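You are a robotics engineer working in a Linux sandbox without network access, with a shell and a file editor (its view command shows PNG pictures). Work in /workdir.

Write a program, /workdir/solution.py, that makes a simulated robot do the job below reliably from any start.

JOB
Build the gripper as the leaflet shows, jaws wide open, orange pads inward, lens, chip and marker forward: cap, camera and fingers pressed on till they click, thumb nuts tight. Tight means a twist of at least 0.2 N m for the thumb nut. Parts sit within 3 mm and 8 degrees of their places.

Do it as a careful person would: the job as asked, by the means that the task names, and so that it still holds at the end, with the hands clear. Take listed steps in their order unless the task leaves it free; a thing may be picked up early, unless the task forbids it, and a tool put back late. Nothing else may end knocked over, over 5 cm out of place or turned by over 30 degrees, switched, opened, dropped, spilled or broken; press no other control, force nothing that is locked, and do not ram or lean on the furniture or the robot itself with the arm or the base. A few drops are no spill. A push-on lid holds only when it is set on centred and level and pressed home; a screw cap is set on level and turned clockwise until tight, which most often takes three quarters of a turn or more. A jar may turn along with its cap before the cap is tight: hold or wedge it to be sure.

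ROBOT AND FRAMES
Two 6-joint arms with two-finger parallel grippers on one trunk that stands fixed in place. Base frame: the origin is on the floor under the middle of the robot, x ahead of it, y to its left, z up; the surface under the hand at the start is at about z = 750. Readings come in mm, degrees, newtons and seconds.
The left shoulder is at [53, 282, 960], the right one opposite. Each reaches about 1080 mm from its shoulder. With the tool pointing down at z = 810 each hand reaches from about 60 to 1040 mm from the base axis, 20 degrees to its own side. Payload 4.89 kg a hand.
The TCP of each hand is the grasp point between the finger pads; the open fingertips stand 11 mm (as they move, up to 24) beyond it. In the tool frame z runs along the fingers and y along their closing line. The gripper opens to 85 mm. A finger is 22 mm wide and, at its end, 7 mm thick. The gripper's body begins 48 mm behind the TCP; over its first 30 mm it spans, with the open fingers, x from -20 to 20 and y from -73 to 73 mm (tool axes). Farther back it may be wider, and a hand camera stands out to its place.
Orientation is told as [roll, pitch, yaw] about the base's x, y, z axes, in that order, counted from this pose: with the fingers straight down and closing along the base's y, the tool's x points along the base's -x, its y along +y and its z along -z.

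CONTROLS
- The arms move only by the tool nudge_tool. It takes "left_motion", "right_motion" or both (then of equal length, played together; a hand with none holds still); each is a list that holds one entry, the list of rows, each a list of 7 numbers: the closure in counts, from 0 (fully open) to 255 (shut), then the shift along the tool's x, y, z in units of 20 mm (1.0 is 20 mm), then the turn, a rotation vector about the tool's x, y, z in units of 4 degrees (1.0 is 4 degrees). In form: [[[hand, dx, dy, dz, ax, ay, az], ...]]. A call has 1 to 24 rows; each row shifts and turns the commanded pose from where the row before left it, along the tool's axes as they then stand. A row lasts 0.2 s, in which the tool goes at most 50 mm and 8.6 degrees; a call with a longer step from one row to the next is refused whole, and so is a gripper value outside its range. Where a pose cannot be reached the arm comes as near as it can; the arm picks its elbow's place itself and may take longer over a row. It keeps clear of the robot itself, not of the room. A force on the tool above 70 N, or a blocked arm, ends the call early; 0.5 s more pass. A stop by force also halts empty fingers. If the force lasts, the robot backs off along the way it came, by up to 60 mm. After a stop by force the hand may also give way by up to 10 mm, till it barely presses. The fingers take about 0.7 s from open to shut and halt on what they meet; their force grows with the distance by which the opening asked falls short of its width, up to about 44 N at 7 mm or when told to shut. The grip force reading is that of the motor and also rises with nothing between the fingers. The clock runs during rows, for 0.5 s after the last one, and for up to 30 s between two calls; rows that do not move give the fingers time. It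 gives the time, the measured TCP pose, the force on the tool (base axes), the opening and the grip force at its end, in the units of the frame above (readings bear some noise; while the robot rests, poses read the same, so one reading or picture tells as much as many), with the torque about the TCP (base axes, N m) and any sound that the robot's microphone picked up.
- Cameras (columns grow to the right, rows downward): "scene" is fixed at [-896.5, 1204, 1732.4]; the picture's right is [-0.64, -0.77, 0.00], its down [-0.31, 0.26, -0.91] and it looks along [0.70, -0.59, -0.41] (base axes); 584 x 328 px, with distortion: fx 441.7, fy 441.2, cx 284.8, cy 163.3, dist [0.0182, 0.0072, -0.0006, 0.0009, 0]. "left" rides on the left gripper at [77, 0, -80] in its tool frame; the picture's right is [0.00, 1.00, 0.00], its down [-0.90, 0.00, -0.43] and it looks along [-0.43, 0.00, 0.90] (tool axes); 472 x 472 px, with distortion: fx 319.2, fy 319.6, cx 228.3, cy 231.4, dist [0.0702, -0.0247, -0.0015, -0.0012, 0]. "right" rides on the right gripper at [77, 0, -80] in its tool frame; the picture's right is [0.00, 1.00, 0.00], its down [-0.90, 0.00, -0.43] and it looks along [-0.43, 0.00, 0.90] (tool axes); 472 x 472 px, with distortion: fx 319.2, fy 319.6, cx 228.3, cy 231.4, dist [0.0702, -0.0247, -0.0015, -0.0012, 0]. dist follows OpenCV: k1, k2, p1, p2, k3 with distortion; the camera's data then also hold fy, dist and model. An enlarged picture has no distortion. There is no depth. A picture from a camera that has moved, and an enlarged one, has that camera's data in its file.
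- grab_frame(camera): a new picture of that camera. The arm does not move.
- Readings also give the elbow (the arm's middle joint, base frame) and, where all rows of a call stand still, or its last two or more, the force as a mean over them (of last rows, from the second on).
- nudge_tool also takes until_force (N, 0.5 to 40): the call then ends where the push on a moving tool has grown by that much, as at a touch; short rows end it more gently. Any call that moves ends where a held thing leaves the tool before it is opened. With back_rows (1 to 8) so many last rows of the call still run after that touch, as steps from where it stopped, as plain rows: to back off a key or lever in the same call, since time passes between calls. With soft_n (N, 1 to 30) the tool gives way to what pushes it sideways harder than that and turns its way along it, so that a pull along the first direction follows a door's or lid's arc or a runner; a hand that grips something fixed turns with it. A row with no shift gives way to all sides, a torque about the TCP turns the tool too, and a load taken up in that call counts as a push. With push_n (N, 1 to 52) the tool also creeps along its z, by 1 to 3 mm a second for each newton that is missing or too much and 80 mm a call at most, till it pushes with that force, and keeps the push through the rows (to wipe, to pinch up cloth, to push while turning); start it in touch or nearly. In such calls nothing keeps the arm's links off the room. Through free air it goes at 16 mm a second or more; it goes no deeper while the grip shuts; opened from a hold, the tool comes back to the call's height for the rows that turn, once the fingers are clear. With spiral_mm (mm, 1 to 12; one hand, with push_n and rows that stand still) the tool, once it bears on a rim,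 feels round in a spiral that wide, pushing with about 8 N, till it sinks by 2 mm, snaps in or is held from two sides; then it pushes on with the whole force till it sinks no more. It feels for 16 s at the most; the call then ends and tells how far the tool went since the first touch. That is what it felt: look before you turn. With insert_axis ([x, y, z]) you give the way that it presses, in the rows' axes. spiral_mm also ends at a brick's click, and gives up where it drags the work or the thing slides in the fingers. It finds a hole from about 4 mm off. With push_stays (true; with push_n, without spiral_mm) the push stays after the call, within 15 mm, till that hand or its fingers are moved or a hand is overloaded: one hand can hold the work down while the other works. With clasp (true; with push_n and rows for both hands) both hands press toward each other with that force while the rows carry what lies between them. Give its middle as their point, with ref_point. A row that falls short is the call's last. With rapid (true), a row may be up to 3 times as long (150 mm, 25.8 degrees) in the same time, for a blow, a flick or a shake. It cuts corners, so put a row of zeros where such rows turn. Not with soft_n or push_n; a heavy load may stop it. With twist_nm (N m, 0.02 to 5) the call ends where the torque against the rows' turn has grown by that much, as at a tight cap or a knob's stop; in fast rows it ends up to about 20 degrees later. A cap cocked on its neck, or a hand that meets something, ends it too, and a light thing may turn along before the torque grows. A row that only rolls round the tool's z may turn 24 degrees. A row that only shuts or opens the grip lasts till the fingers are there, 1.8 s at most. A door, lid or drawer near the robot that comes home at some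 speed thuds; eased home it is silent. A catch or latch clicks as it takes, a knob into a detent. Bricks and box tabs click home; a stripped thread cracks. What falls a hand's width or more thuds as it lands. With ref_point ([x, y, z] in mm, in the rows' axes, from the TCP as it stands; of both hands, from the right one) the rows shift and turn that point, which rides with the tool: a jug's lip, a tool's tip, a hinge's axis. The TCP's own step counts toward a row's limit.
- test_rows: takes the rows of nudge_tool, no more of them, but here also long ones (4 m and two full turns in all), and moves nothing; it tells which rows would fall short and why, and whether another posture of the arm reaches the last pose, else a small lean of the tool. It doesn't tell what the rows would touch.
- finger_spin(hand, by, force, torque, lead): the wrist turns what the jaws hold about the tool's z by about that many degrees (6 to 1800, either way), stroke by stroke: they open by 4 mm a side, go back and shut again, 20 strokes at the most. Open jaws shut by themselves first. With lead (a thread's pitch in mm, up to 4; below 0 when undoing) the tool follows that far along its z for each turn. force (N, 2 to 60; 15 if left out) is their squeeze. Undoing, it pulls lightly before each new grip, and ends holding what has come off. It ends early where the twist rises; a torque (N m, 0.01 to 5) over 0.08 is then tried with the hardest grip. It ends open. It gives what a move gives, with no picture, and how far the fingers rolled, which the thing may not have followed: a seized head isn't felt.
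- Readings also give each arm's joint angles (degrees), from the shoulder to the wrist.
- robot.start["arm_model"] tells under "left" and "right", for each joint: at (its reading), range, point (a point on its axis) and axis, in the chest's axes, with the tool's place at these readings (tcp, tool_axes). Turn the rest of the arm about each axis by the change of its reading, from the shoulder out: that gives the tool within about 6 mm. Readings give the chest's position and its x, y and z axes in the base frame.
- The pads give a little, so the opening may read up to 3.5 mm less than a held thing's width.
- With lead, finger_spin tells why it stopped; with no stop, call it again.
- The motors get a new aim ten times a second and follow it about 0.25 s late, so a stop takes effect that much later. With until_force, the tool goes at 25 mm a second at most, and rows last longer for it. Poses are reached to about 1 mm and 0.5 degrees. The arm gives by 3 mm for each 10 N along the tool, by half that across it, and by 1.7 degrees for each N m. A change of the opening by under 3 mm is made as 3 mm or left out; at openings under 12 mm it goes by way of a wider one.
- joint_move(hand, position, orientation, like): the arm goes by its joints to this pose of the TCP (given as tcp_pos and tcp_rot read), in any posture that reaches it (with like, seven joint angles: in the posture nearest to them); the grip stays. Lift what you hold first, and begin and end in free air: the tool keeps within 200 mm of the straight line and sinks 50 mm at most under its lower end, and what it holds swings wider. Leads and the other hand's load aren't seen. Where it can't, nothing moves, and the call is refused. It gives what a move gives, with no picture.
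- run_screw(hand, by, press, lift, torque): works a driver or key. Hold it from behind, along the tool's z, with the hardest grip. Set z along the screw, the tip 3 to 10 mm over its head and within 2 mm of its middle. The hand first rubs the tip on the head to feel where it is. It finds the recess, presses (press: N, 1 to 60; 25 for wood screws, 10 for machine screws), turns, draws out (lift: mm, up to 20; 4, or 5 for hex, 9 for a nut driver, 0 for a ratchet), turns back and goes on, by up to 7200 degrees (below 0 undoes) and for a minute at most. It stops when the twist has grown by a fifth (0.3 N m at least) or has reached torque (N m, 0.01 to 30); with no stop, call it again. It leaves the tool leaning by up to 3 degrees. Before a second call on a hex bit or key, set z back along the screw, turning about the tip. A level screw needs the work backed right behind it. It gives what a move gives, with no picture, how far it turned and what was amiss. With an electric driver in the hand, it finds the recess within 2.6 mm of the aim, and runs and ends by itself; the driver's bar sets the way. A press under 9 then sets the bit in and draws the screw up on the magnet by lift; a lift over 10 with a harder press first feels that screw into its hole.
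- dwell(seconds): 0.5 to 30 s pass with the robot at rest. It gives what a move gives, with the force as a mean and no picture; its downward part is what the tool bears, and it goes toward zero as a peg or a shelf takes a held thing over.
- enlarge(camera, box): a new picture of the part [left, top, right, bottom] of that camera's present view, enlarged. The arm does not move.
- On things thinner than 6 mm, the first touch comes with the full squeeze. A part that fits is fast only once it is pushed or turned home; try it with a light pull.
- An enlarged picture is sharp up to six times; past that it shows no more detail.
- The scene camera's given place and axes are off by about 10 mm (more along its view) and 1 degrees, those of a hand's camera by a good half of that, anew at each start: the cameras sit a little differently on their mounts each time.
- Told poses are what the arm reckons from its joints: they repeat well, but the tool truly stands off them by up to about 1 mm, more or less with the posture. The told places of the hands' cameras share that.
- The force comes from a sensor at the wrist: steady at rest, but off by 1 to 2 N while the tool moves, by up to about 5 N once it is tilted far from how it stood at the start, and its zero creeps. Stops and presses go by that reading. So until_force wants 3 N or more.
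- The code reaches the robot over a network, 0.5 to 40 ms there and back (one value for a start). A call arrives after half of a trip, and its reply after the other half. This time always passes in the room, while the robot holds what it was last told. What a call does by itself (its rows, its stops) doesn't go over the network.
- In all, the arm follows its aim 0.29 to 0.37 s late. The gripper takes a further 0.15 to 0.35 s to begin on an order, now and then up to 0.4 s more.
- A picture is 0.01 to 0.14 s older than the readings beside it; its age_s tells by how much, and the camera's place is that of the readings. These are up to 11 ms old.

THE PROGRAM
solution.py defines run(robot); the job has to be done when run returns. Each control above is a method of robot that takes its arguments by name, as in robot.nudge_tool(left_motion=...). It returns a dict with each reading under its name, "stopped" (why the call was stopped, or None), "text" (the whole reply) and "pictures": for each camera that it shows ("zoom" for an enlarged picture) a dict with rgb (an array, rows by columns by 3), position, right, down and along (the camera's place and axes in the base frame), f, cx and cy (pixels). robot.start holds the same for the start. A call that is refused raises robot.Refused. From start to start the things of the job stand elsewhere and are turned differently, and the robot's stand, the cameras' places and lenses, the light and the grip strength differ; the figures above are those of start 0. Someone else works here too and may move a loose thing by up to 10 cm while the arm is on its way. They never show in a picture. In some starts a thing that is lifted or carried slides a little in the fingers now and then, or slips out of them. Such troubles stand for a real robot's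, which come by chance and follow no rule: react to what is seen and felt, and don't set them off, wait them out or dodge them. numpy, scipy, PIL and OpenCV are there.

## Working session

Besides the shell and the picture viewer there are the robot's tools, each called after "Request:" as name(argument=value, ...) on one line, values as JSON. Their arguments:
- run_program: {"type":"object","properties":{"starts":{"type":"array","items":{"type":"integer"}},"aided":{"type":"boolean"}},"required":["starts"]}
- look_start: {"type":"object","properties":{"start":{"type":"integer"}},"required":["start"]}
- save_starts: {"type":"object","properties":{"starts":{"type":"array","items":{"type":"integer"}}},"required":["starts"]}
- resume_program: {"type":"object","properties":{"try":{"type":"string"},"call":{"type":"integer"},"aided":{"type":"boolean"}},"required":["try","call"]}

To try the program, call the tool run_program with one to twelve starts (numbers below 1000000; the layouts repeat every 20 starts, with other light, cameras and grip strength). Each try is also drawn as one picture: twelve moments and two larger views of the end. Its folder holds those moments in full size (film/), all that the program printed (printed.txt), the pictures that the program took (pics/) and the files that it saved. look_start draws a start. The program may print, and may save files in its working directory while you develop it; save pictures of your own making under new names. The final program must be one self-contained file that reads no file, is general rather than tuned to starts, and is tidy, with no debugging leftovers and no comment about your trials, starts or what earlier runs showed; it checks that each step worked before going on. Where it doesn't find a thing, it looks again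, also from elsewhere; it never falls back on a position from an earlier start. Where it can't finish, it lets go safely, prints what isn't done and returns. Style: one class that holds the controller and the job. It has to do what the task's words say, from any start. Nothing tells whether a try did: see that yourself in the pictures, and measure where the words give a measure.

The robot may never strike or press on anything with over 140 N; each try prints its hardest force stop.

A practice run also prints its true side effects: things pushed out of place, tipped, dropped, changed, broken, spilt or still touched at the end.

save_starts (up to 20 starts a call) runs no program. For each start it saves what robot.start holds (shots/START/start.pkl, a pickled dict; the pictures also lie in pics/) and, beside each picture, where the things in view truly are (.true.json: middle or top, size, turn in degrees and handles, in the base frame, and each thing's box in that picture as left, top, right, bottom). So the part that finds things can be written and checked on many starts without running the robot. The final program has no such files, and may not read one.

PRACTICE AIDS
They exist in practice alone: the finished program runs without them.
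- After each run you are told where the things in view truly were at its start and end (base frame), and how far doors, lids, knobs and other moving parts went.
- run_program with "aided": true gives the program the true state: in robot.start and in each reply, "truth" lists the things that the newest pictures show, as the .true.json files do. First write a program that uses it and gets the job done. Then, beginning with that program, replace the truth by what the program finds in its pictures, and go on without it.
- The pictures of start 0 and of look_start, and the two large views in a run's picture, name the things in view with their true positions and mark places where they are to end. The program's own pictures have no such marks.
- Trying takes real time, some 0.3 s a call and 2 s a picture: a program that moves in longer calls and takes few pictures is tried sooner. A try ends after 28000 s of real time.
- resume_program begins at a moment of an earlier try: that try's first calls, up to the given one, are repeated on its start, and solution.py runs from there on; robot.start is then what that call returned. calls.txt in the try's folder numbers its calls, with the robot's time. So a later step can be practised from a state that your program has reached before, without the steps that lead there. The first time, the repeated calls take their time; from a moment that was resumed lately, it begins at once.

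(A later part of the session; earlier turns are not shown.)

```bash
cd /workdir; sed -n 330,650p src/e_job.py
```

```text
                goals, lean = (self.resting_places(hand, part, up, mat), 62) if mat else (seats, 5)
                plan = self.transfer(hand, part, goals, lean, slack)
                if plan and (not best or plan.cost + extra < best.cost):
                    best, best.cost = plan, plan.cost + extra
        if not best:
            self.refuted.append(part)
            raise RuntimeError('no grasp of the %s is free' % part.name)
        return best

    # -------------------------------------------------------------- handling

    def grip(self, hand, part, plan):
        """Grips a part as planned, after a last look at it."""
        arm, grasp = self.arms[hand], plan.grasp
        self.travel(hand, drawn_back(plan.pick.tool, 45))
        view = self.look(hand, middle_of(part), max(35, part.form.radius + 10))
        fit = appraised([view], part.name, part.place, (1.2, 0.6, 0.3, 0.2), self.hiders(part), trust=(1.2, 1.2, 0.4, 0.5, 0.5, 1.5))
        self.note('pregrasp', round(fit.merit, 2), change(part.place, fit.place, part.form.middle), views=[view], items=[fit])
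        if fit.merit < 0.2:
            raise RuntimeError('the %s has been moved' % part.name)
        tool = pose(middle_of(fit) - middle_of(part)) @ plan.pick.tool
        self.set_jaws(hand, plan.pick.opening)
        self.move(hand, drawn_back(tool, 25), rest=0)
        if not self.move(hand, tool, pace=5, until_force=6) and gap(self.tool(hand), tool)[0] > 2.5:
            raise RuntimeError('the fingers met something on their way to the %s' % part.name)
        self.set_jaws(hand, grasp.width - 8)
        self.note('  grip', self.width(hand), grasp.width, self.reply[hand + '_finger_force'], self.reply[hand + '_ft_force'], change(tool, self.tool(hand)))
        if not -4 < self.width(hand) - grasp.width < 2.5:
            self.set_jaws(hand, plan.pick.opening)
            raise RuntimeError('the fingers missed the %s' % part.name)
        self.loose = [other for other in self.loose if other is not part]
        arm.load = Record(name=part.name, form=part.form, place=inverse(grasp.tool), width=self.width(hand), origin=[tool])

    def holds(self, hand):
        load = self.arms[hand].load
        return load is not None and self.width(hand) > load.width - min(4, load.width / 2)

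    def held(self, hand):
        """The part in the hand, as a thing."""
        load = self.arms[hand].load
        return Record(name=load.name, form=load.form, place=self.tool(hand) @ load.place, merit=1)

    def carry(self, hand, *goals, **options):
        """A move with a part in the hand that has to arrive."""
        if not self.move(hand, *goals, **options) or not self.holds(hand):
            raise RuntimeError('the %s was stopped or lost on its way: %s' % (self.arms[hand].load.name, self.reply['stopped']))

    def lift(self, hand):
        self.carry(hand, lifted(self.arms[hand].aim, 38), pace=5, until_force=14)

    def see_load(self, hand, view):
        """Puts right where the part sits in the hand, from a picture. One that seems well off may have slid in the fingers."""
        load = self.arms[hand].load
        was = view.tool @ load.place

        def fitted(place, widths, trust):
            return appraised([view], load.name, place, widths + (1.2, 0.6, 0.3, 0.2), self.things(),
                             trust=trust, play=0.01, frame=view.tool, limit=600)

        fit = fitted(was, (2,), (2, 0.4, 0.6, 0.8, 4, 0.8))
        if fit.merit < 0.3 or gap(was, fit.place, load.form.middle)[0] > 1.7:
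            self.note('  load?', round(fit.merit, 2), change(load.place, inverse(view.tool) @ fit.place, load.form.middle))
            fit.merit -= 0.03
            fit = best_of([fit] + [fitted(lifted(was, -slide), (3, 2), (2, 0.4, 3, 0.8, 10, 0.8)) for slide in (2, 6)])
        self.note('  load', round(fit.merit, 2), change(load.place, inverse(view.tool) @ fit.place, load.form.middle), views=[view], items=[fit])
        if fit.merit < 0.15:
            raise RuntimeError('the %s is not where it was gripped' % load.name)
        load.place = inverse(view.tool) @ fit.place

    def let_go(self, hand, opening):
        """Opens the fingers a little and draws them back; the part that they held, where it was left."""
        arm, part = self.arms[hand], self.held(hand)
        self.set_jaws(hand, opening)
        arm.load = None
        self.move(hand, drawn_back(arm.aim, 15), drawn_back(arm.aim, 50), pace=15)
        return part

    def put_down(self, hand, put):
        """Lowers the held part on a mat as planned, allowing for how it sits in the hand, and lets it go."""
        load = self.arms[hand].load
        goal = put.tool @ load.place
        self.lift(hand)
        self.travel(hand, lifted(put.tool, 30))
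        self.see_load(hand, self.look(hand, middle_of(self.held(hand)), load.form.radius + 15))
        tool = nearest(load.name, goal, put.tool @ load.place) @ inverse(load.place)
        for height, pace, force in (18, 5, 8), (4, 5, 5), (-11, 2, 3):
            if not self.move(hand, lifted(tool, height), pace=pace, until_force=force, rest=0):
                break
        self.note('  put', change(tool, self.tool(hand)), bool(self.reply['stopped']), self.reply[hand + '_ft_force'])
        self.loose.append(self.let_go(hand, put.opening))
        return self.loose[-1]

    def see_carrier(self, views, todo, hiders=()):
        """Puts right the places of the body and of the part that carries a seat, from pictures."""
        body, carrier = self.built['body'], self.built[todo.carrier]
        fit = refine(views, body.form, body.place, (2, 1.5, 0.8, 0.4, 0.2), self.hiders(body) + list(hiders),
                     trust=(2, 2, 0.5, 0.15, 0.15, 0.5), play=0.05, limit=2500)
        self.note('  base', round(fit.score, 2), change(body.place, fit.place, (0, 0, 50)), views=views, items=[Record(form=body.form, place=fit.place)])
        if fit.score < 0.3:
            raise RuntimeError('the body is not where it was')
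        self.move_built(fit.place)
        if carrier is not body:
            fit = refine(views, carrier.form, carrier.place, (1.5, 1, 0.6, 0.3, 0.2), self.hiders(carrier) + list(hiders),
                         trust=(1.5, 1.5, 0.1, 0.3, 0.3, 1.5), play=0.05, limit=1200)
            self.note('  carrier', round(fit.score, 2), change(carrier.place, fit.place), views=views, items=[Record(form=carrier.form, place=fit.place)])
            carrier.place = fit.place

    def home(self, hand, todo):
        """The tool's pose with the held part in its seat."""
        return nearest(todo.name, self.seat(todo), self.held(hand).place) @ inverse(self.arms[hand].load.place)

    def above_home(self, hand, todo):
        return (self.tool(hand) - self.home(hand, todo))[2, 3]

    def line_up(self, hand, todo, height):
        """Brings the held part to a height straight over its seat."""
        for _ in range(3):
            held = self.held(hand)
            view = self.look(hand, (middle_of(held) + self.seat(todo)[:3, 3]) / 2, max(55, held.form.radius + 20))
            self.see_carrier([view], todo, [held])
            self.see_load(hand, view)
            goal = lifted(self.home(hand, todo), height)
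            self.note('  correct', change(view.tool, goal))
            if tilt_of(goal) > 15 or room_for(self.home(hand, todo), self.width(hand), self.things()) < -1 - todo.early:
                raise RuntimeError('the %s has shifted too far in the fingers' % todo.name)
            self.carry(hand, goal, pace=5, until_force=8)
            if max(gap(view.tool, goal)) < 2.5:
                return

    def lower_in(self, hand, todo, put):
        """Sets the held part into its seat, as far as it goes lightly."""
        arm, hover = self.arms[hand], todo.entry + 6
        start = lifted(put.tool, hover - todo.early)
        self.travel(hand, next((lifted(start, up) for up in range(10, 90, 10) if self.free(hand, lifted(start, up), 10)), lifted(start, 90)))
        self.carry(hand, start, pace=6, until_force=6)
        for spiral in 2.5, 2.5, 4:
            self.line_up(hand, todo, hover)
            home = self.home(hand, todo)
            self.move(hand, lifted(home, todo.early or -2), pace=3, until_force=6, rest=0)
            self.note('  down', round(self.above_home(hand, todo), 2), bool(self.reply['stopped']), self.reply[hand + '_ft_force'])
            if self.holds(hand) and self.above_home(hand, todo) > todo.short + 1.5:
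                self.wait(hand, push_n=10, spiral_mm=spiral, insert_axis=(-UP @ arm.aim[:3, :3]).tolist())
                self.note('  spiral', change(home, self.tool(hand)), self.reply['stopped'], self.reply.get('heard'), self.reply[hand + '_ft_force'])
            if not self.holds(hand):
                raise RuntimeError('the %s slipped out of the fingers' % todo.label)
            if self.clicked or self.above_home(hand, todo) < todo.short + 2:
                return
            self.carry(hand, lifted(home, hover), pace=6, until_force=14)
        raise RuntimeError('the %s does not go in' % todo.label)

    def press_home(self, hand, todo):
        """Presses the held part down, harder and harder, until it clicks. Without a click it has to stand a light pull."""
        self.set_jaws(hand, 0)
        for force in 15, 22, 30, 38, 45:
            if not self.clicked:
                self.wait(hand, 5, push_n=force)
                self.note('  press', force, self.above_home(hand, todo), self.reply['stopped'], self.reply[hand + '_ft_force'], self.reply.get('heard'))
        self.wait(hand, 6, push_n=2)
        self.note('  eased', self.above_home(hand, todo), self.reply[hand + '_ft_force'], self.clicked)
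        if not self.clicked and self.move(hand, lifted(self.arms[hand].aim, 5), pace=1, until_force=6):
            raise RuntimeError('the %s does not click in' % todo.label)

    def twist(self, hand, degrees):
        """Turns the tool clockwise by a little; the torque against that turn which it then bears at rest."""
        self.play(hand, [self.arms[hand].aim @ turned('z', degrees)] * 4)
        return self.reply[hand + '_moment'][2]

    def screw_down(self, hand, todo):
        """Turns the held nut down its stud, stroke by stroke, until it stands the twist that counts as tight."""
        arm, width, turned_by = self.arms[hand], self.arms[hand].load.width, 0
        top = np.r_[self.seat(todo)[:2, 3], self.tool(hand)[2, 3]]
        for _ in range(16):
            before = self.posture(hand, arm.aim)[0]
            running = self.roll(hand, max(10, 155 - before), push_n=4, twist_nm=0.12)
            turned_by += self.posture(hand, arm.aim)[0] - before
            self.note('  run', turned_by, self.tool(hand)[:3, 3] - top, running, self.reply[hand + '_moment'], self.reply[hand + '_ft_force'], self.width(hand))
            if not self.holds(hand):
                raise RuntimeError('the %s slipped out of the fingers' % todo.label)
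            self.set_jaws(hand, width + 8)
            level = aligning(arm.aim[:3, 2], -UP) @ arm.aim
            self.move(hand, pose(top - UP * min(turned_by / 360, 6), level[:3, :3]))
            self.roll(hand, -155 - self.posture(hand, arm.aim)[0])
            if not running and self.tighten(hand):
                return
            self.set_jaws(hand, width - 8)
        raise RuntimeError('the %s does not get tight' % todo.label)

    def tighten(self, hand):
        """Grips the nut hard and turns it on bit by bit; whether it has stood well over 0.2 N m."""
        slack, most = self.twist(hand, 0), 0
        self.set_jaws(hand, 0)
        for _ in range(20):
            if most < 0.3:
                most = max(most, self.twist(hand, 3) - slack)
                self.note('  tighten', slack, self.reply[hand + '_moment'], self.posture(hand, self.arms[hand].aim)[0], self.reply[hand + '_finger_force'], self.reply.get('heard'))
        return most > 0.24

    # -------------------------------------------------------------- the job

    def in_seat(self, todo, part):
        off, turn = mismatch(part.name, part.place, self.seat(todo))
        return off < 2.5 and turn < 6

    def insert(self, hand, todo, put):
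        """Puts the held part in its seat, unless it is there already, makes it fast and lets it go."""
        self.clicked = False
        if not self.in_seat(todo, self.held(hand)):
            self.lift(hand)
            self.lower_in(hand, todo, put)
        if todo.click:
            self.press_home(hand, todo)
        if todo.name == 'nut':
            self.screw_down(hand, todo)
        part = self.built[todo.label] = self.let_go(hand, put.opening)
        part.place = nearest(part.name, self.seat(todo), part.place)

    def build_in(self, todo):
        """Takes a loose part to its seat, by way of a mat where it has to be gripped anew; the hand that did it."""
        part = None
        for moves in range(6):
            part, hand = self.locate(todo, part)
            plan = self.plan(hand, part, todo, moves)
            self.note('plan', hand, plan.final, 'cost', plan.grasp.cost, plan.pick.cost, plan.put.cost, 'tilt', tilt_of(plan.pick.tool), tilt_of(plan.put.tool), 'w', plan.grasp.width, plan.pick.opening)
            self.shunned += [plan.pick.tool, plan.put.tool]
            self.grip(hand, part, plan)
            part = self.insert(hand, todo, plan.put) if plan.final else self.put_down(hand, plan.put)
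            del self.shunned[-2:]
            if plan.final:
                return hand
        raise RuntimeError('no grasp of the %s serves at its seat' % todo.label)

    def seen_in_seat(self, todo, views):
        """Whether pictures show a part that has been built in where it belongs."""
        part = self.built[todo.label]
        part.place = nearest(part.name, self.seat(todo), part.place)
        fit = appraised(views, part.name, part.place, (2, 1.2, 0.6, 0.3, 0.2), self.hiders(part), trust=(3, 4), play=0.1, limit=1000)
        body = self.built['body'].place
        self.note('CHECK', todo.label, round(fit.merit, 2), change(inverse(body) @ nearest(part.name, self.seat(todo), fit.place), inverse(body) @ fit.place, part.form.middle), views=views, items=[fit])
        return fit.merit > 0.25 and self.in_seat(todo, fit)

    def check(self, hand, todo):
        """Looks at a part in its seat from near. If it does not sit right, it counts as loose again."""
        part = self.built[todo.label]
        views = self.close_views(hand, middle_of(part), max(55, part.form.radius + 20))
        self.see_carrier(views, todo)
        if not self.seen_in_seat(todo, views):
            del self.built[todo.label]
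            raise RuntimeError('the %s does not sit right' % todo.label)
        self.done.add(todo.label)

    def clear(self, hand):
        """Parks a hand. What it still holds goes back to where it was taken or, failing that, is set down where it is."""
        arm = self.arms[hand]
        self.wait(hand, 5)
        if self.holds(hand):
            if arm.load.origin and self.move(hand, lifted(arm.aim, 40), pace=5, until_force=14):
                self.travel(hand, lifted(arm.load.origin.pop(), 30))
            self.move(hand, lifted(arm.aim, TABLE - arm.aim[2, 3]), pace=3, until_force=4)
            self.loose.append(self.let_go(hand, arm.load.width + 8))
        elif arm.aim[2, 3] < TABLE + 200:
            self.note('  clear', hand, arm.load and 'DROPPED ' + arm.load.name, arm.aim[:3, 3])
            self.move(hand, drawn_back(arm.aim, 50), pace=15)
        arm.load = None
        self.park(hand)

    def install(self, todo):
        """Builds one part in and checks it. After a trouble it clears the hands and looks over the table anew."""
        for _ in range(8):
            try:
                if not self.oriented:
                    for hand in HANDS:
                        self.clear(hand)
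                    self.survey()
                    self.oriented = True
                if todo.label in self.built:
                    self.check(self.hand_for(self.built[todo.label]), todo)
                else:
                    self.check(self.build_in(todo), todo)
                return True
            except self.troubles as trouble:
                print('Trouble with the %s: %s' % (todo.label, trouble))
                self.note('TROUBLE', repr(trouble))
                self.oriented = False
        return False

    def review(self):
        """Looks over the finished gripper; a part on its outside that seems amiss has to be checked again."""
        body = self.built['body']
        views = self.close_views(self.hand_for(body), apply(body.place, 75 * UP), 115)
        self.see_carrier(views, STEPS[0])
        for todo in STEPS:
            self.built[todo.label].place = nearest(todo.name, self.seat(todo), self.built[todo.label].place)
        self.done -= {todo.label for todo in STEPS if todo.name in EXPOSED and not self.seen_in_seat(todo, views)}

    def finish(self, action, *arguments):
        """One of the last actions, whose trouble is told but does not keep the others from being done."""
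        try:
            action(*arguments)
        except self.troubles as trouble:
            print('Trouble at the end: %s' % trouble)

    def build(self):
        if all(self.install(todo) for todo in STEPS):
            self.finish(self.review)
            all(todo.label in self.done or self.install(todo) for todo in STEPS)
        for hand in HANDS * 2:
            self.finish(self.clear, hand)
        missing = [todo.label for todo in STEPS if todo.label not in self.done]
        print('Not done: %s.' % ', '.join(missing) if missing else 'The gripper is built.')


def run(robot):
    Assembler(robot).build()
```

```bash
cd /workdir; cat src/c_vision2.py
```

```text
# ------------------------------------------------------------------ finding things

TABLE = 750.0
CELL = 0.75

# A colour: log(R / G) and log(B / G) against the table, how far these vary, and the range of log brightness.
PALETTE = {
    'red': (0.79, -0.02, 0.22, 0.15, -2.0, -0.1), 'orange': (0.58, -0.68, 0.18, 0.2, -2.0, -0.1),
    'gold': (0.1, -0.58, 0.12, 0.2, -1.8, 0.6), 'yellow': (0.14, -0.82, 0.1, 0.3, -2.1, 0.4),
    'green': (-0.48, -0.22, 0.25, 0.13, -2.5, 0.1), 'blue': (-0.4, 0.53, 0.16, 0.15, -2.0, 0.0),
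    'black': (-0.06, 0.07, 0.1, 0.1, -4.0, -1.05), 'grey': (-0.07, 0.09, 0.045, 0.045, -1.8, -0.2),
    'steel': (-0.06, 0.055, 0.06, 0.05, -1.2, 0.6), 'beige': (-0.01, -0.07, 0.045, 0.04, -1.3, 0.3),
    'white': (-0.02, 0.0, 0.06, 0.06, -1.1, 0.4), 'mat': (-0.13, 0.1, 0.04, 0.05, -1.05, -0.4),
    'print': (-0.01, 0.0, 0.06, 0.06, -3.0, 0.2)}


def table_colour(views):
    """The log colour of the table, which makes up most of what is bright in the pictures."""
    logs = np.log(np.vstack([cv2.blur(view.rgb, (5, 5))[::6, ::6].reshape(-1, 3) for view in views]) + 8.0)
    return np.median(logs[logs.mean(1) > np.percentile(logs.mean(1), 85) - 0.15], axis=0)


def likeness(rgb, white, colour):
    """How well pixels agree with a colour of the palette, from 0 to 1. A burnt-out channel may be brighter than it reads."""
    red, blue, red_spread, blue_spread, darkest, lightest = PALETTE[colour]
    levels = np.log(rgb + np.float32(8)) - np.float32(white + (red, 0, blue))
    burnt = (np.minimum(rgb, rgb[..., 1:2]) > 236) & (rgb[..., 2:] < 236)
    r, g, b = np.moveaxis(np.where(burnt, levels.max(-1, keepdims=True), levels), -1, 0)
    light = (np.log(rgb + np.float32(8)) - np.float32(white)).mean(-1)
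    return np.exp(-0.5 * (((r - g) / red_spread) ** 2 + ((b - g) / blue_spread) ** 2
                          + ((light - light.clip(darkest, lightest)) / 0.12) ** 2))


def face_score(views, form, place, hiders=()):
    """How well the pictures show a shape's faces at a place: in their colours and free of other edges."""
    alike, plain = [np.zeros(1)], [np.ones(3)]
    for view in views:
        eye = apply(inverse(place), view.pose[:3, 3])
        points, colours = faces_from(form, eye, 300)
        keep = in_sight(view, apply(place, points), hiders)
        if keep.any():
            pixels, colours = project(view, apply(place, points[keep])), colours[keep]
            rgb = sample(view.soft, pixels[None])[0]
            alike += [likeness(rgb[colours == colour], view.white, colour) for colour in set(colours)]
            scale = view.f / np.linalg.norm(eye - form.middle)
            apart = cKDTree(project(view, apply(place, edges_from(form, eye, 1500)[0]))).query(pixels)[0]
            around = sample(view.tone, pixels[:, None] + ring(1.0, 4))[(apart > 1.8 + 0.9 * scale) & (colours != 'print')]
            plain.append(1 / (1 + (np.linalg.norm(around[:, :2] - around[:, 2:], axis=(1, 2)) / 0.14) ** 4))
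    return np.sqrt(np.concatenate(alike).mean() * max(0.2, np.concatenate(plain).mean()))


def ground_plan(view, middle, half, floor=TABLE + 4):
    """A picture laid out on a level square, as maps of its edges, by direction, and of its colours.

    floor is the height at which the parts are taken to lie.
    """
    axis = np.arange(-half, half, CELL)
    x, y = np.meshgrid(middle[0] + axis, middle[1] + axis)
    pixels = project(view, np.stack([x, y, np.full_like(x, middle[2])], axis=-1))
    shown = shows(view, pixels)
    tone = cv2.GaussianBlur(sample(view.tone, pixels), (0, 0), 0.7)
    along_x, along_y = (cv2.Sobel(tone, cv2.CV_32F, *order) / 8 for order in ((1, 0), (0, 1)))
    cosine, sine = dot(along_x, along_x) - dot(along_y, along_y), 2 * dot(along_x, along_y)
    power = np.hypot(cosine, sine)
    maps = {k: shown * (cosine * np.cos(k * np.pi / 4) + sine * np.sin(k * np.pi / 4)).clip(0) ** 2 / (power ** 2 + 0.04 ** 4)
            for k in range(8)}
    rgb = sample(view.soft, pixels)
    maps.update({colour: shown * likeness(rgb, view.white, colour) for colour in PALETTE})
    return Record(view=view, corner=np.array([x[0, 0], y[0, 0], middle[2]]), floor=floor, stacks={},
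                  maps={key: np.uint8(255 * layer) for key, layer in maps.items()})


def ways_up(name):
    """Directions all round a kind of part, some 20 degrees apart, but none that its symmetries repeat."""
    ups = []
    for up in np.vstack([kind(name).rests, unit(list(product((0, 1, -1, 0.4, -0.4), repeat=3))[1:])]):
        if all(angle(same[:3, :3] @ up, other) > 17 for same in kind(name).symmetries for other in ups):
            ups.append(up)
    return ups


@lru_cache(None)
def templates(name, tumbled=False):
    """For each way of lying on the level, or each way up at all: the part's edges and colours as seen from above, in all turns."""
    part, out = kind(name), []
    form = part.form
    stride = int(np.clip(round(form.radius / 10), 2, 6))
    for up in ways_up(name) if tumbled else part.rests:
        lying = aligning(up, UP)
        eye = form.middle + 300 * up
        (edge, across, _), (face, colours) = edges_from(form, eye, 4000), faces_from(form, eye, 1000)
        centre = np.r_[apply(lying, face).mean(0)[:2], apply(lying, form.corners)[:, 2].min()]
        lying = pose(-centre) @ lying
        key = 'orange' if 'orange' in colours else colours[np.linalg.norm(apply(lying, face)[:, :2], axis=1).argmin()]
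        some_edges, some_faces = thinned(np.arange(len(edge)), 64), thinned(np.arange(len(face)), 32)
        period = 360 / sum(angle(same[:3, :3] @ up, up) < 1 for same in part.symmetries)
        count = int(np.ceil(np.radians(period) * form.radius / (1.2 * stride * CELL)))
        poses = [turned('z', period * k / count) @ lying for k in range(count)]
        points = np.array([apply(turn, np.vstack([edge[some_edges], face[some_faces]])) for turn in poses])
        ways = np.array([across[some_edges] @ turn[:3, :3].T for turn in poses])
        layers = np.c_[np.round(np.arctan2(ways[..., 1], ways[..., 0]) * 8 / np.pi).astype(int) % 8,
                       np.tile([8 + list(PALETTE).index(colour) for colour in colours[some_faces]], (count, 1))]
        out.append(Record(poses=poses, points=points, layers=layers, edges=len(some_edges), key=key, stride=stride))
    return out


def guesses(plan, name, within=np.inf, tumbled=False):
    """Likely places of a kind of part in a ground plan, no farther than so much from its middle, with scores."""
    out, margin = [], 40
    for template in templates(name, tumbled):
        stride, step = template.stride, template.stride * CELL
        if stride not in plan.stacks:
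            spread = np.ones((stride + 1 | 1,) * 2, np.uint8)
            layers = [layer if key in PALETTE else cv2.dilate(layer, spread) for key, layer in plan.maps.items()]
            plan.stacks[stride] = np.pad(np.array(layers)[:, ::stride, ::stride], [(0, 0)] + [(margin, margin)] * 2)
        stack = plan.stacks[stride]
        size = stack.shape[1]
        near = np.ones((int(14 / step) | 1,) * 2, np.uint8)
        cells = np.argwhere(cv2.dilate(stack[list(plan.maps).index(template.key)], near) > 130)[:, ::-1]
        cells = cells[np.linalg.norm(cells - size / 2, axis=1) * step < within]
        if not len(cells):
            continue
        eye, heights = plan.view.pose[:3, 3], template.points[0, :, 2] + plan.floor
        spots = plan.corner[:2] + (cells - margin) * step
        growth = (eye[2] - plan.corner[2]) / (eye[2] - heights)
        parallax = np.round((spots - eye[:2])[:, None] * (growth[:, None] - 1) / step).astype(np.int32)
        starts = ((cells[:, None] + parallax) @ [1, size]).astype(np.int32)
        offsets = np.round(template.points[..., :2] * growth[:, None] / step).astype(int) @ [1, size] + template.layers * size ** 2
        scores = np.zeros((len(offsets), len(cells)))
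        for k, offset in enumerate(offsets.astype(np.int32)):
            n = template.edges
            colour = stack.take(starts[:, n:] + offset[n:], mode='clip').mean(1) / 255
            fair = np.flatnonzero(colour > 0.3)
            scores[k, fair] = np.sqrt(colour[fair]) * stack.take(starts[fair, :n] + offset[:n], mode='clip').mean(1) / 255
        for _ in range(5):
            k, best = np.unravel_index(scores.argmax(), scores.shape)
            if scores[k, best] > 0.2:
                out.append((scores[k, best], pose((*spots[best], plan.floor)) @ template.poses[k]))
            alike = np.linalg.norm(template.points[..., :2] - template.points[k, :, :2], axis=2).mean(1) < 0.25 * kind(name).form.radius
            scores[np.ix_(alike, np.linalg.norm(spots - spots[best], axis=1) < 6)] = 0
    return sorted(out, key=lambda guess: -guess[0])


def appraised(views, name, place, widths, hiders=(), mats=None, **options):
    """A part fitted to pictures, with a merit that counts its edges and faces and, given the mats, how it rests."""
    part = kind(name)
    fit = refine(views, part.form, place, widths, hiders, **options)
    merit = fit.score * face_score(views, part.form, fit.place, hiders) * min(1, fit.share / 0.3)
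    if mats is not None:
        merit *= 1 if len(views) > 1 or part.fixed else 0.5
        least, most = (height_over_floor(apply(fit.place, part.form.edges.point), mats, grown) for grown in (3, -3))
        merit /= 1 + (np.clip(0, least, most) / 8) ** 2
        ups = np.array([fit.place[2, :3] @ same[:3, :3] for same in part.symmetries])
        merit *= 1 - 0.1 * (angle(part.rests[:part.usual, None], ups).min() > 20)
    return Record(name=name, form=part.form, place=fit.place, merit=merit)


def best_of(fits):
    return max(fits, key=lambda fit: fit.merit)


def overlap(a, b):
    """The share of the smaller thing that lies on the other, seen from above."""
    if np.linalg.norm((middle_of(a) - middle_of(b))[:2]) > a.form.radius + b.form.radius:
        return 0.0
    hulls = [cv2.convexHull(np.float32(apply(thing.place, thing.form.corners)[:, :2])) for thing in (a, b)]
    return cv2.intersectConvexConvex(*hulls)[0] / min(map(cv2.contourArea, hulls))


def nearest(name, place, wanted):
    """Of the poses in which a part looks the same, the one that is nearest to a wanted one."""
    best = max((place @ same for same in kind(name).symmetries), key=lambda other: np.sum(other[:3, :3] * wanted[:3, :3]))
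    if kind(name).round:
        best[:3, :3] = aligning(wanted[:3, 2], best[:3, 2])[:3, :3] @ wanted[:3, :3]
    return best


def mismatch(name, place, wanted):
    return gap(nearest(name, place, wanted), wanted, kind(name).form.middle)


def height_over_floor(points, mats, grown=0):
    """How far the lowest of the points lies above the table or the mat under it."""
    floor = np.full(len(points), TABLE)
    for mat in mats:
        floor[np.abs(apply(inverse(mat.place), points)[:, :2]).max(1) < 120 + grown] += 8
    return (points[:, 2] - floor).min()


def rested(form, place, mats):
    return lifted(place, -height_over_floor(apply(place, form.edges.point), mats))


def sharpest(views, point):
    """The three views, each from another place, that show a point best."""
    best = []
    for view in sorted(views, key=lambda view: np.linalg.norm(view.pose[:3, 3] - point) / view.f):
        if shows(view, project(view, point), 12) and all(gap(view.pose, other.pose)[0] > 10 for other in best):
            best.append(view)
    return best[:3]


def find(name, plans, views, mats=(), within=np.inf, tries=6, hiders=(), taken=(), wanted=0):
    """The best fits of a kind of part to the views, from guesses in the ground plans that lie on nothing taken.

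    The search goes on beyond so many tries while fewer good fits than wanted have turned up.
    """
    form, fits, good, tried = kind(name).form, [], [], []
    trust = (10, 10, 0.5, 0.1, 0.1, 10) if kind(name).fixed else (6, 15)
    for _, place in sorted((guess for plan in plans for guess in guesses(plan, name, within)), key=lambda guess: -guess[0]):
        if len(tried) >= (tries if len(good) >= wanted else 70):
            break
        guess = Record(form=form, place=rested(form, place, mats))
        if (any(overlap(guess, other) > 0.6 for other in list(taken) + good * (len(tried) >= tries))
                or any(np.all(np.less(mismatch(name, guess.place, other), (5, 20))) for other in tried)):
            continue
        tried.append(guess.place)
        fit = appraised(sharpest(views, middle_of(guess)), name, guess.place, (2.5, 1.5, 1, 0.6, 0.4), hiders, mats,
                        trust=trust, play=0.4, limit=250)
        fits.append(fit)
        if fit.merit > 0.4 and all(overlap(fit, other) < 0.4 for other in good):
            good.append(fit)
    return sorted(fits, key=lambda fit: -fit.merit)


def body_among(squares):
    """The body, roughly, from the wide pictures of the middle of the table."""
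    fits = [fit for square in squares if abs(square.place[1]) < 300
            for fit in find('body', [ground_plan(square.wide, (*square.place, TABLE + 50), 250)], [square.wide], tries=4)]
    if not fits:
        raise RuntimeError('the body is not in sight')
    return best_of(fits)


def tried_out(name, views, point, mats, hiders):
    """The best fit of a kind of part at a point, begun from every way that it may lie there."""
    form = kind(name).form
    lyings = np.vstack([thinned(np.array(template.poses), 12) for template in templates(name)])
    return best_of(appraised(views, name, rested(form, pose(point) @ lying, mats), (3, 2, 1.2, 0.7, 0.4), hiders, mats,
                             trust=(6, 15), limit=150) for lying in lyings)


def fallen(name, views, point, hiders):
    """Fits of a kind of part that may lie any way up on the body at a point. The first view is from above."""
    form, fits = kind(name).form, []
    plans = [ground_plan(views[0], (*point[:2], TABLE + level + 8), 130, TABLE + level) for level in (18, 40, 62)]
    for _, place in sorted((guess for plan in plans for guess in guesses(plan, name, tumbled=True)), key=lambda guess: -guess[0])[:120]:
        ray = unit(views[0].pose[:3, 3] - apply(place, form.middle))
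        place = slid(views, form, place, np.outer(np.arange(-20, 21, 1.5), ray)).place
        fits.append(appraised(views, name, place, (3, 2, 1.2, 0.7, 0.4), hiders, trust=(6, 15), limit=200))
    return sorted(fits, key=lambda fit: -fit.merit)


def shared_points(a, b):
    """The points above the table that two pictures share, from their features."""
    finder = cv2.SIFT_create()
    (keys_a, looks_a), (keys_b, looks_b) = (finder.detectAndCompute(view.rgb, None) for view in (a, b))
    if min(len(keys_a), len(keys_b)) < 2:
        return np.zeros((0, 3))
    pairs = [best for best, second in cv2.BFMatcher().knnMatch(looks_a, looks_b, k=2) if best.distance < 0.8 * second.distance]
    eye_a, eye_b = a.pose[:3, 3], b.pose[:3, 3]
    ray_a = unit(on_level(a, np.reshape([keys_a[pair.queryIdx].pt for pair in pairs], (-1, 2)), TABLE) - eye_a)
    ray_b = unit(on_level(b, np.reshape([keys_b[pair.trainIdx].pt for pair in pairs], (-1, 2)), TABLE) - eye_b)
    normal = np.cross(ray_a, ray_b)
    met = eye_a + ray_a * (dot(np.cross(eye_b - eye_a, ray_b), normal) / (dot(normal, normal) + 1e-9))[:, None]
    return met[(np.abs(unit(normal) @ (eye_b - eye_a)) < 3) & (np.abs(met[:, 2] - TABLE - 200) < 180)]


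def leaflet_board(views):
    """The leaning board with the leaflet, as a list of obstacles."""
    points = np.vstack([shared_points(a, b) for a, b in zip(views, views[1:])])
    if len(points) < 30:
        return []
    a, b, c = points[np.random.default_rng(0).integers(len(points), size=(3, 500))]
    normals = unit(np.cross(b - a, c - a))
    on_plane = (np.abs(points @ normals.T - dot(normals, a)) < 4) & (np.abs(normals[:, 0]) > 0.5)
    points = points[on_plane[:, on_plane.sum(0).argmax()]]
    if len(points) < 30:
        return []
    middle = points.mean(0)
    back = np.linalg.svd(points - middle)[2][2]
    back *= np.sign(back[0])
    side = unit(np.cross(UP, back))
    place = pose(middle, np.c_[back, side, np.cross(back, side)])
    local = np.sort(apply(inverse(place), points), axis=0)
    form = shape([box(0, 120, local[1, 1] - 40, local[-2, 1] + 40, (TABLE - 5 - middle[2]) / place[2, 2], local[-2, 2] + 40)], spacing=40)
    return [Record(name='leaflet', form=form, place=place)]


def outlines(view, things, mats, margin):
    """A mask over the things in a picture and along the rims of the mats, wider than these by a margin in pixels."""
    mask = np.zeros(view.tone.shape[:2], np.uint8)
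    for thing in things + view.hiders:
        cv2.fillConvexPoly(mask, cv2.convexHull(np.int32(project(view, apply(thing.place, thing.form.corners)))), 1)
    for mat, z in product(mats, (0, 4, 8)):
        rim = np.c_[ring(120 * 2 ** 0.5, 8)[1::2], np.full(4, z)]
        cv2.polylines(mask, [np.int32(project(view, apply(mat.place, rim)))], True, 1)
    return cv2.dilate(mask, np.ones((int(2 * margin) | 1,) * 2, np.uint8))


def strays(views, things, mats, middle, half):
    """The spots in a rectangle where the pictures show something small that is none of the things."""
    axes = [np.arange(-reach, reach) + centre for centre, reach in zip(middle, half)]
    floor = np.stack(np.meshgrid(*axes, TABLE + 8), axis=-1)[:, :, 0]
    edges, seen = np.zeros((2, *floor.shape[:2]), np.float32)
    for view in views:
        scale, pixels = view.f / (view.pose[2, 3] - TABLE), project(view, floor)
        tone = cv2.GaussianBlur(sample(view.tone, pixels), (0, 0), np.sqrt(max(0.1, 2.5 - 0.8 / scale ** 2)))
        power = sum(dot(slope, slope) for slope in (cv2.Sobel(tone, cv2.CV_32F, k, 1 - k) / 8 for k in (0, 1)))
        unknown = shows(view, pixels) & (sample(outlines(view, things, mats, 2.5 * scale), pixels) == 0)
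        edges += unknown * power / (power + 0.04 ** 2)
        seen += unknown
    busy = cv2.GaussianBlur(edges / np.maximum(seen, 2), (0, 0), 5)
    beside = [np.roll(busy, way, (0, 1)) + np.roll(busy, -way, (0, 1)) for way in ring(25, 24)[:12].astype(int)]
    lone = busy - np.max(beside, axis=0) / 2
    peaks = (lone == cv2.dilate(lone, np.ones((31, 31), np.uint8))) & (lone > 0.1)
    return [Record(point=point, merit=merit) for point, merit in zip(floor[peaks], lone[peaks])]
```

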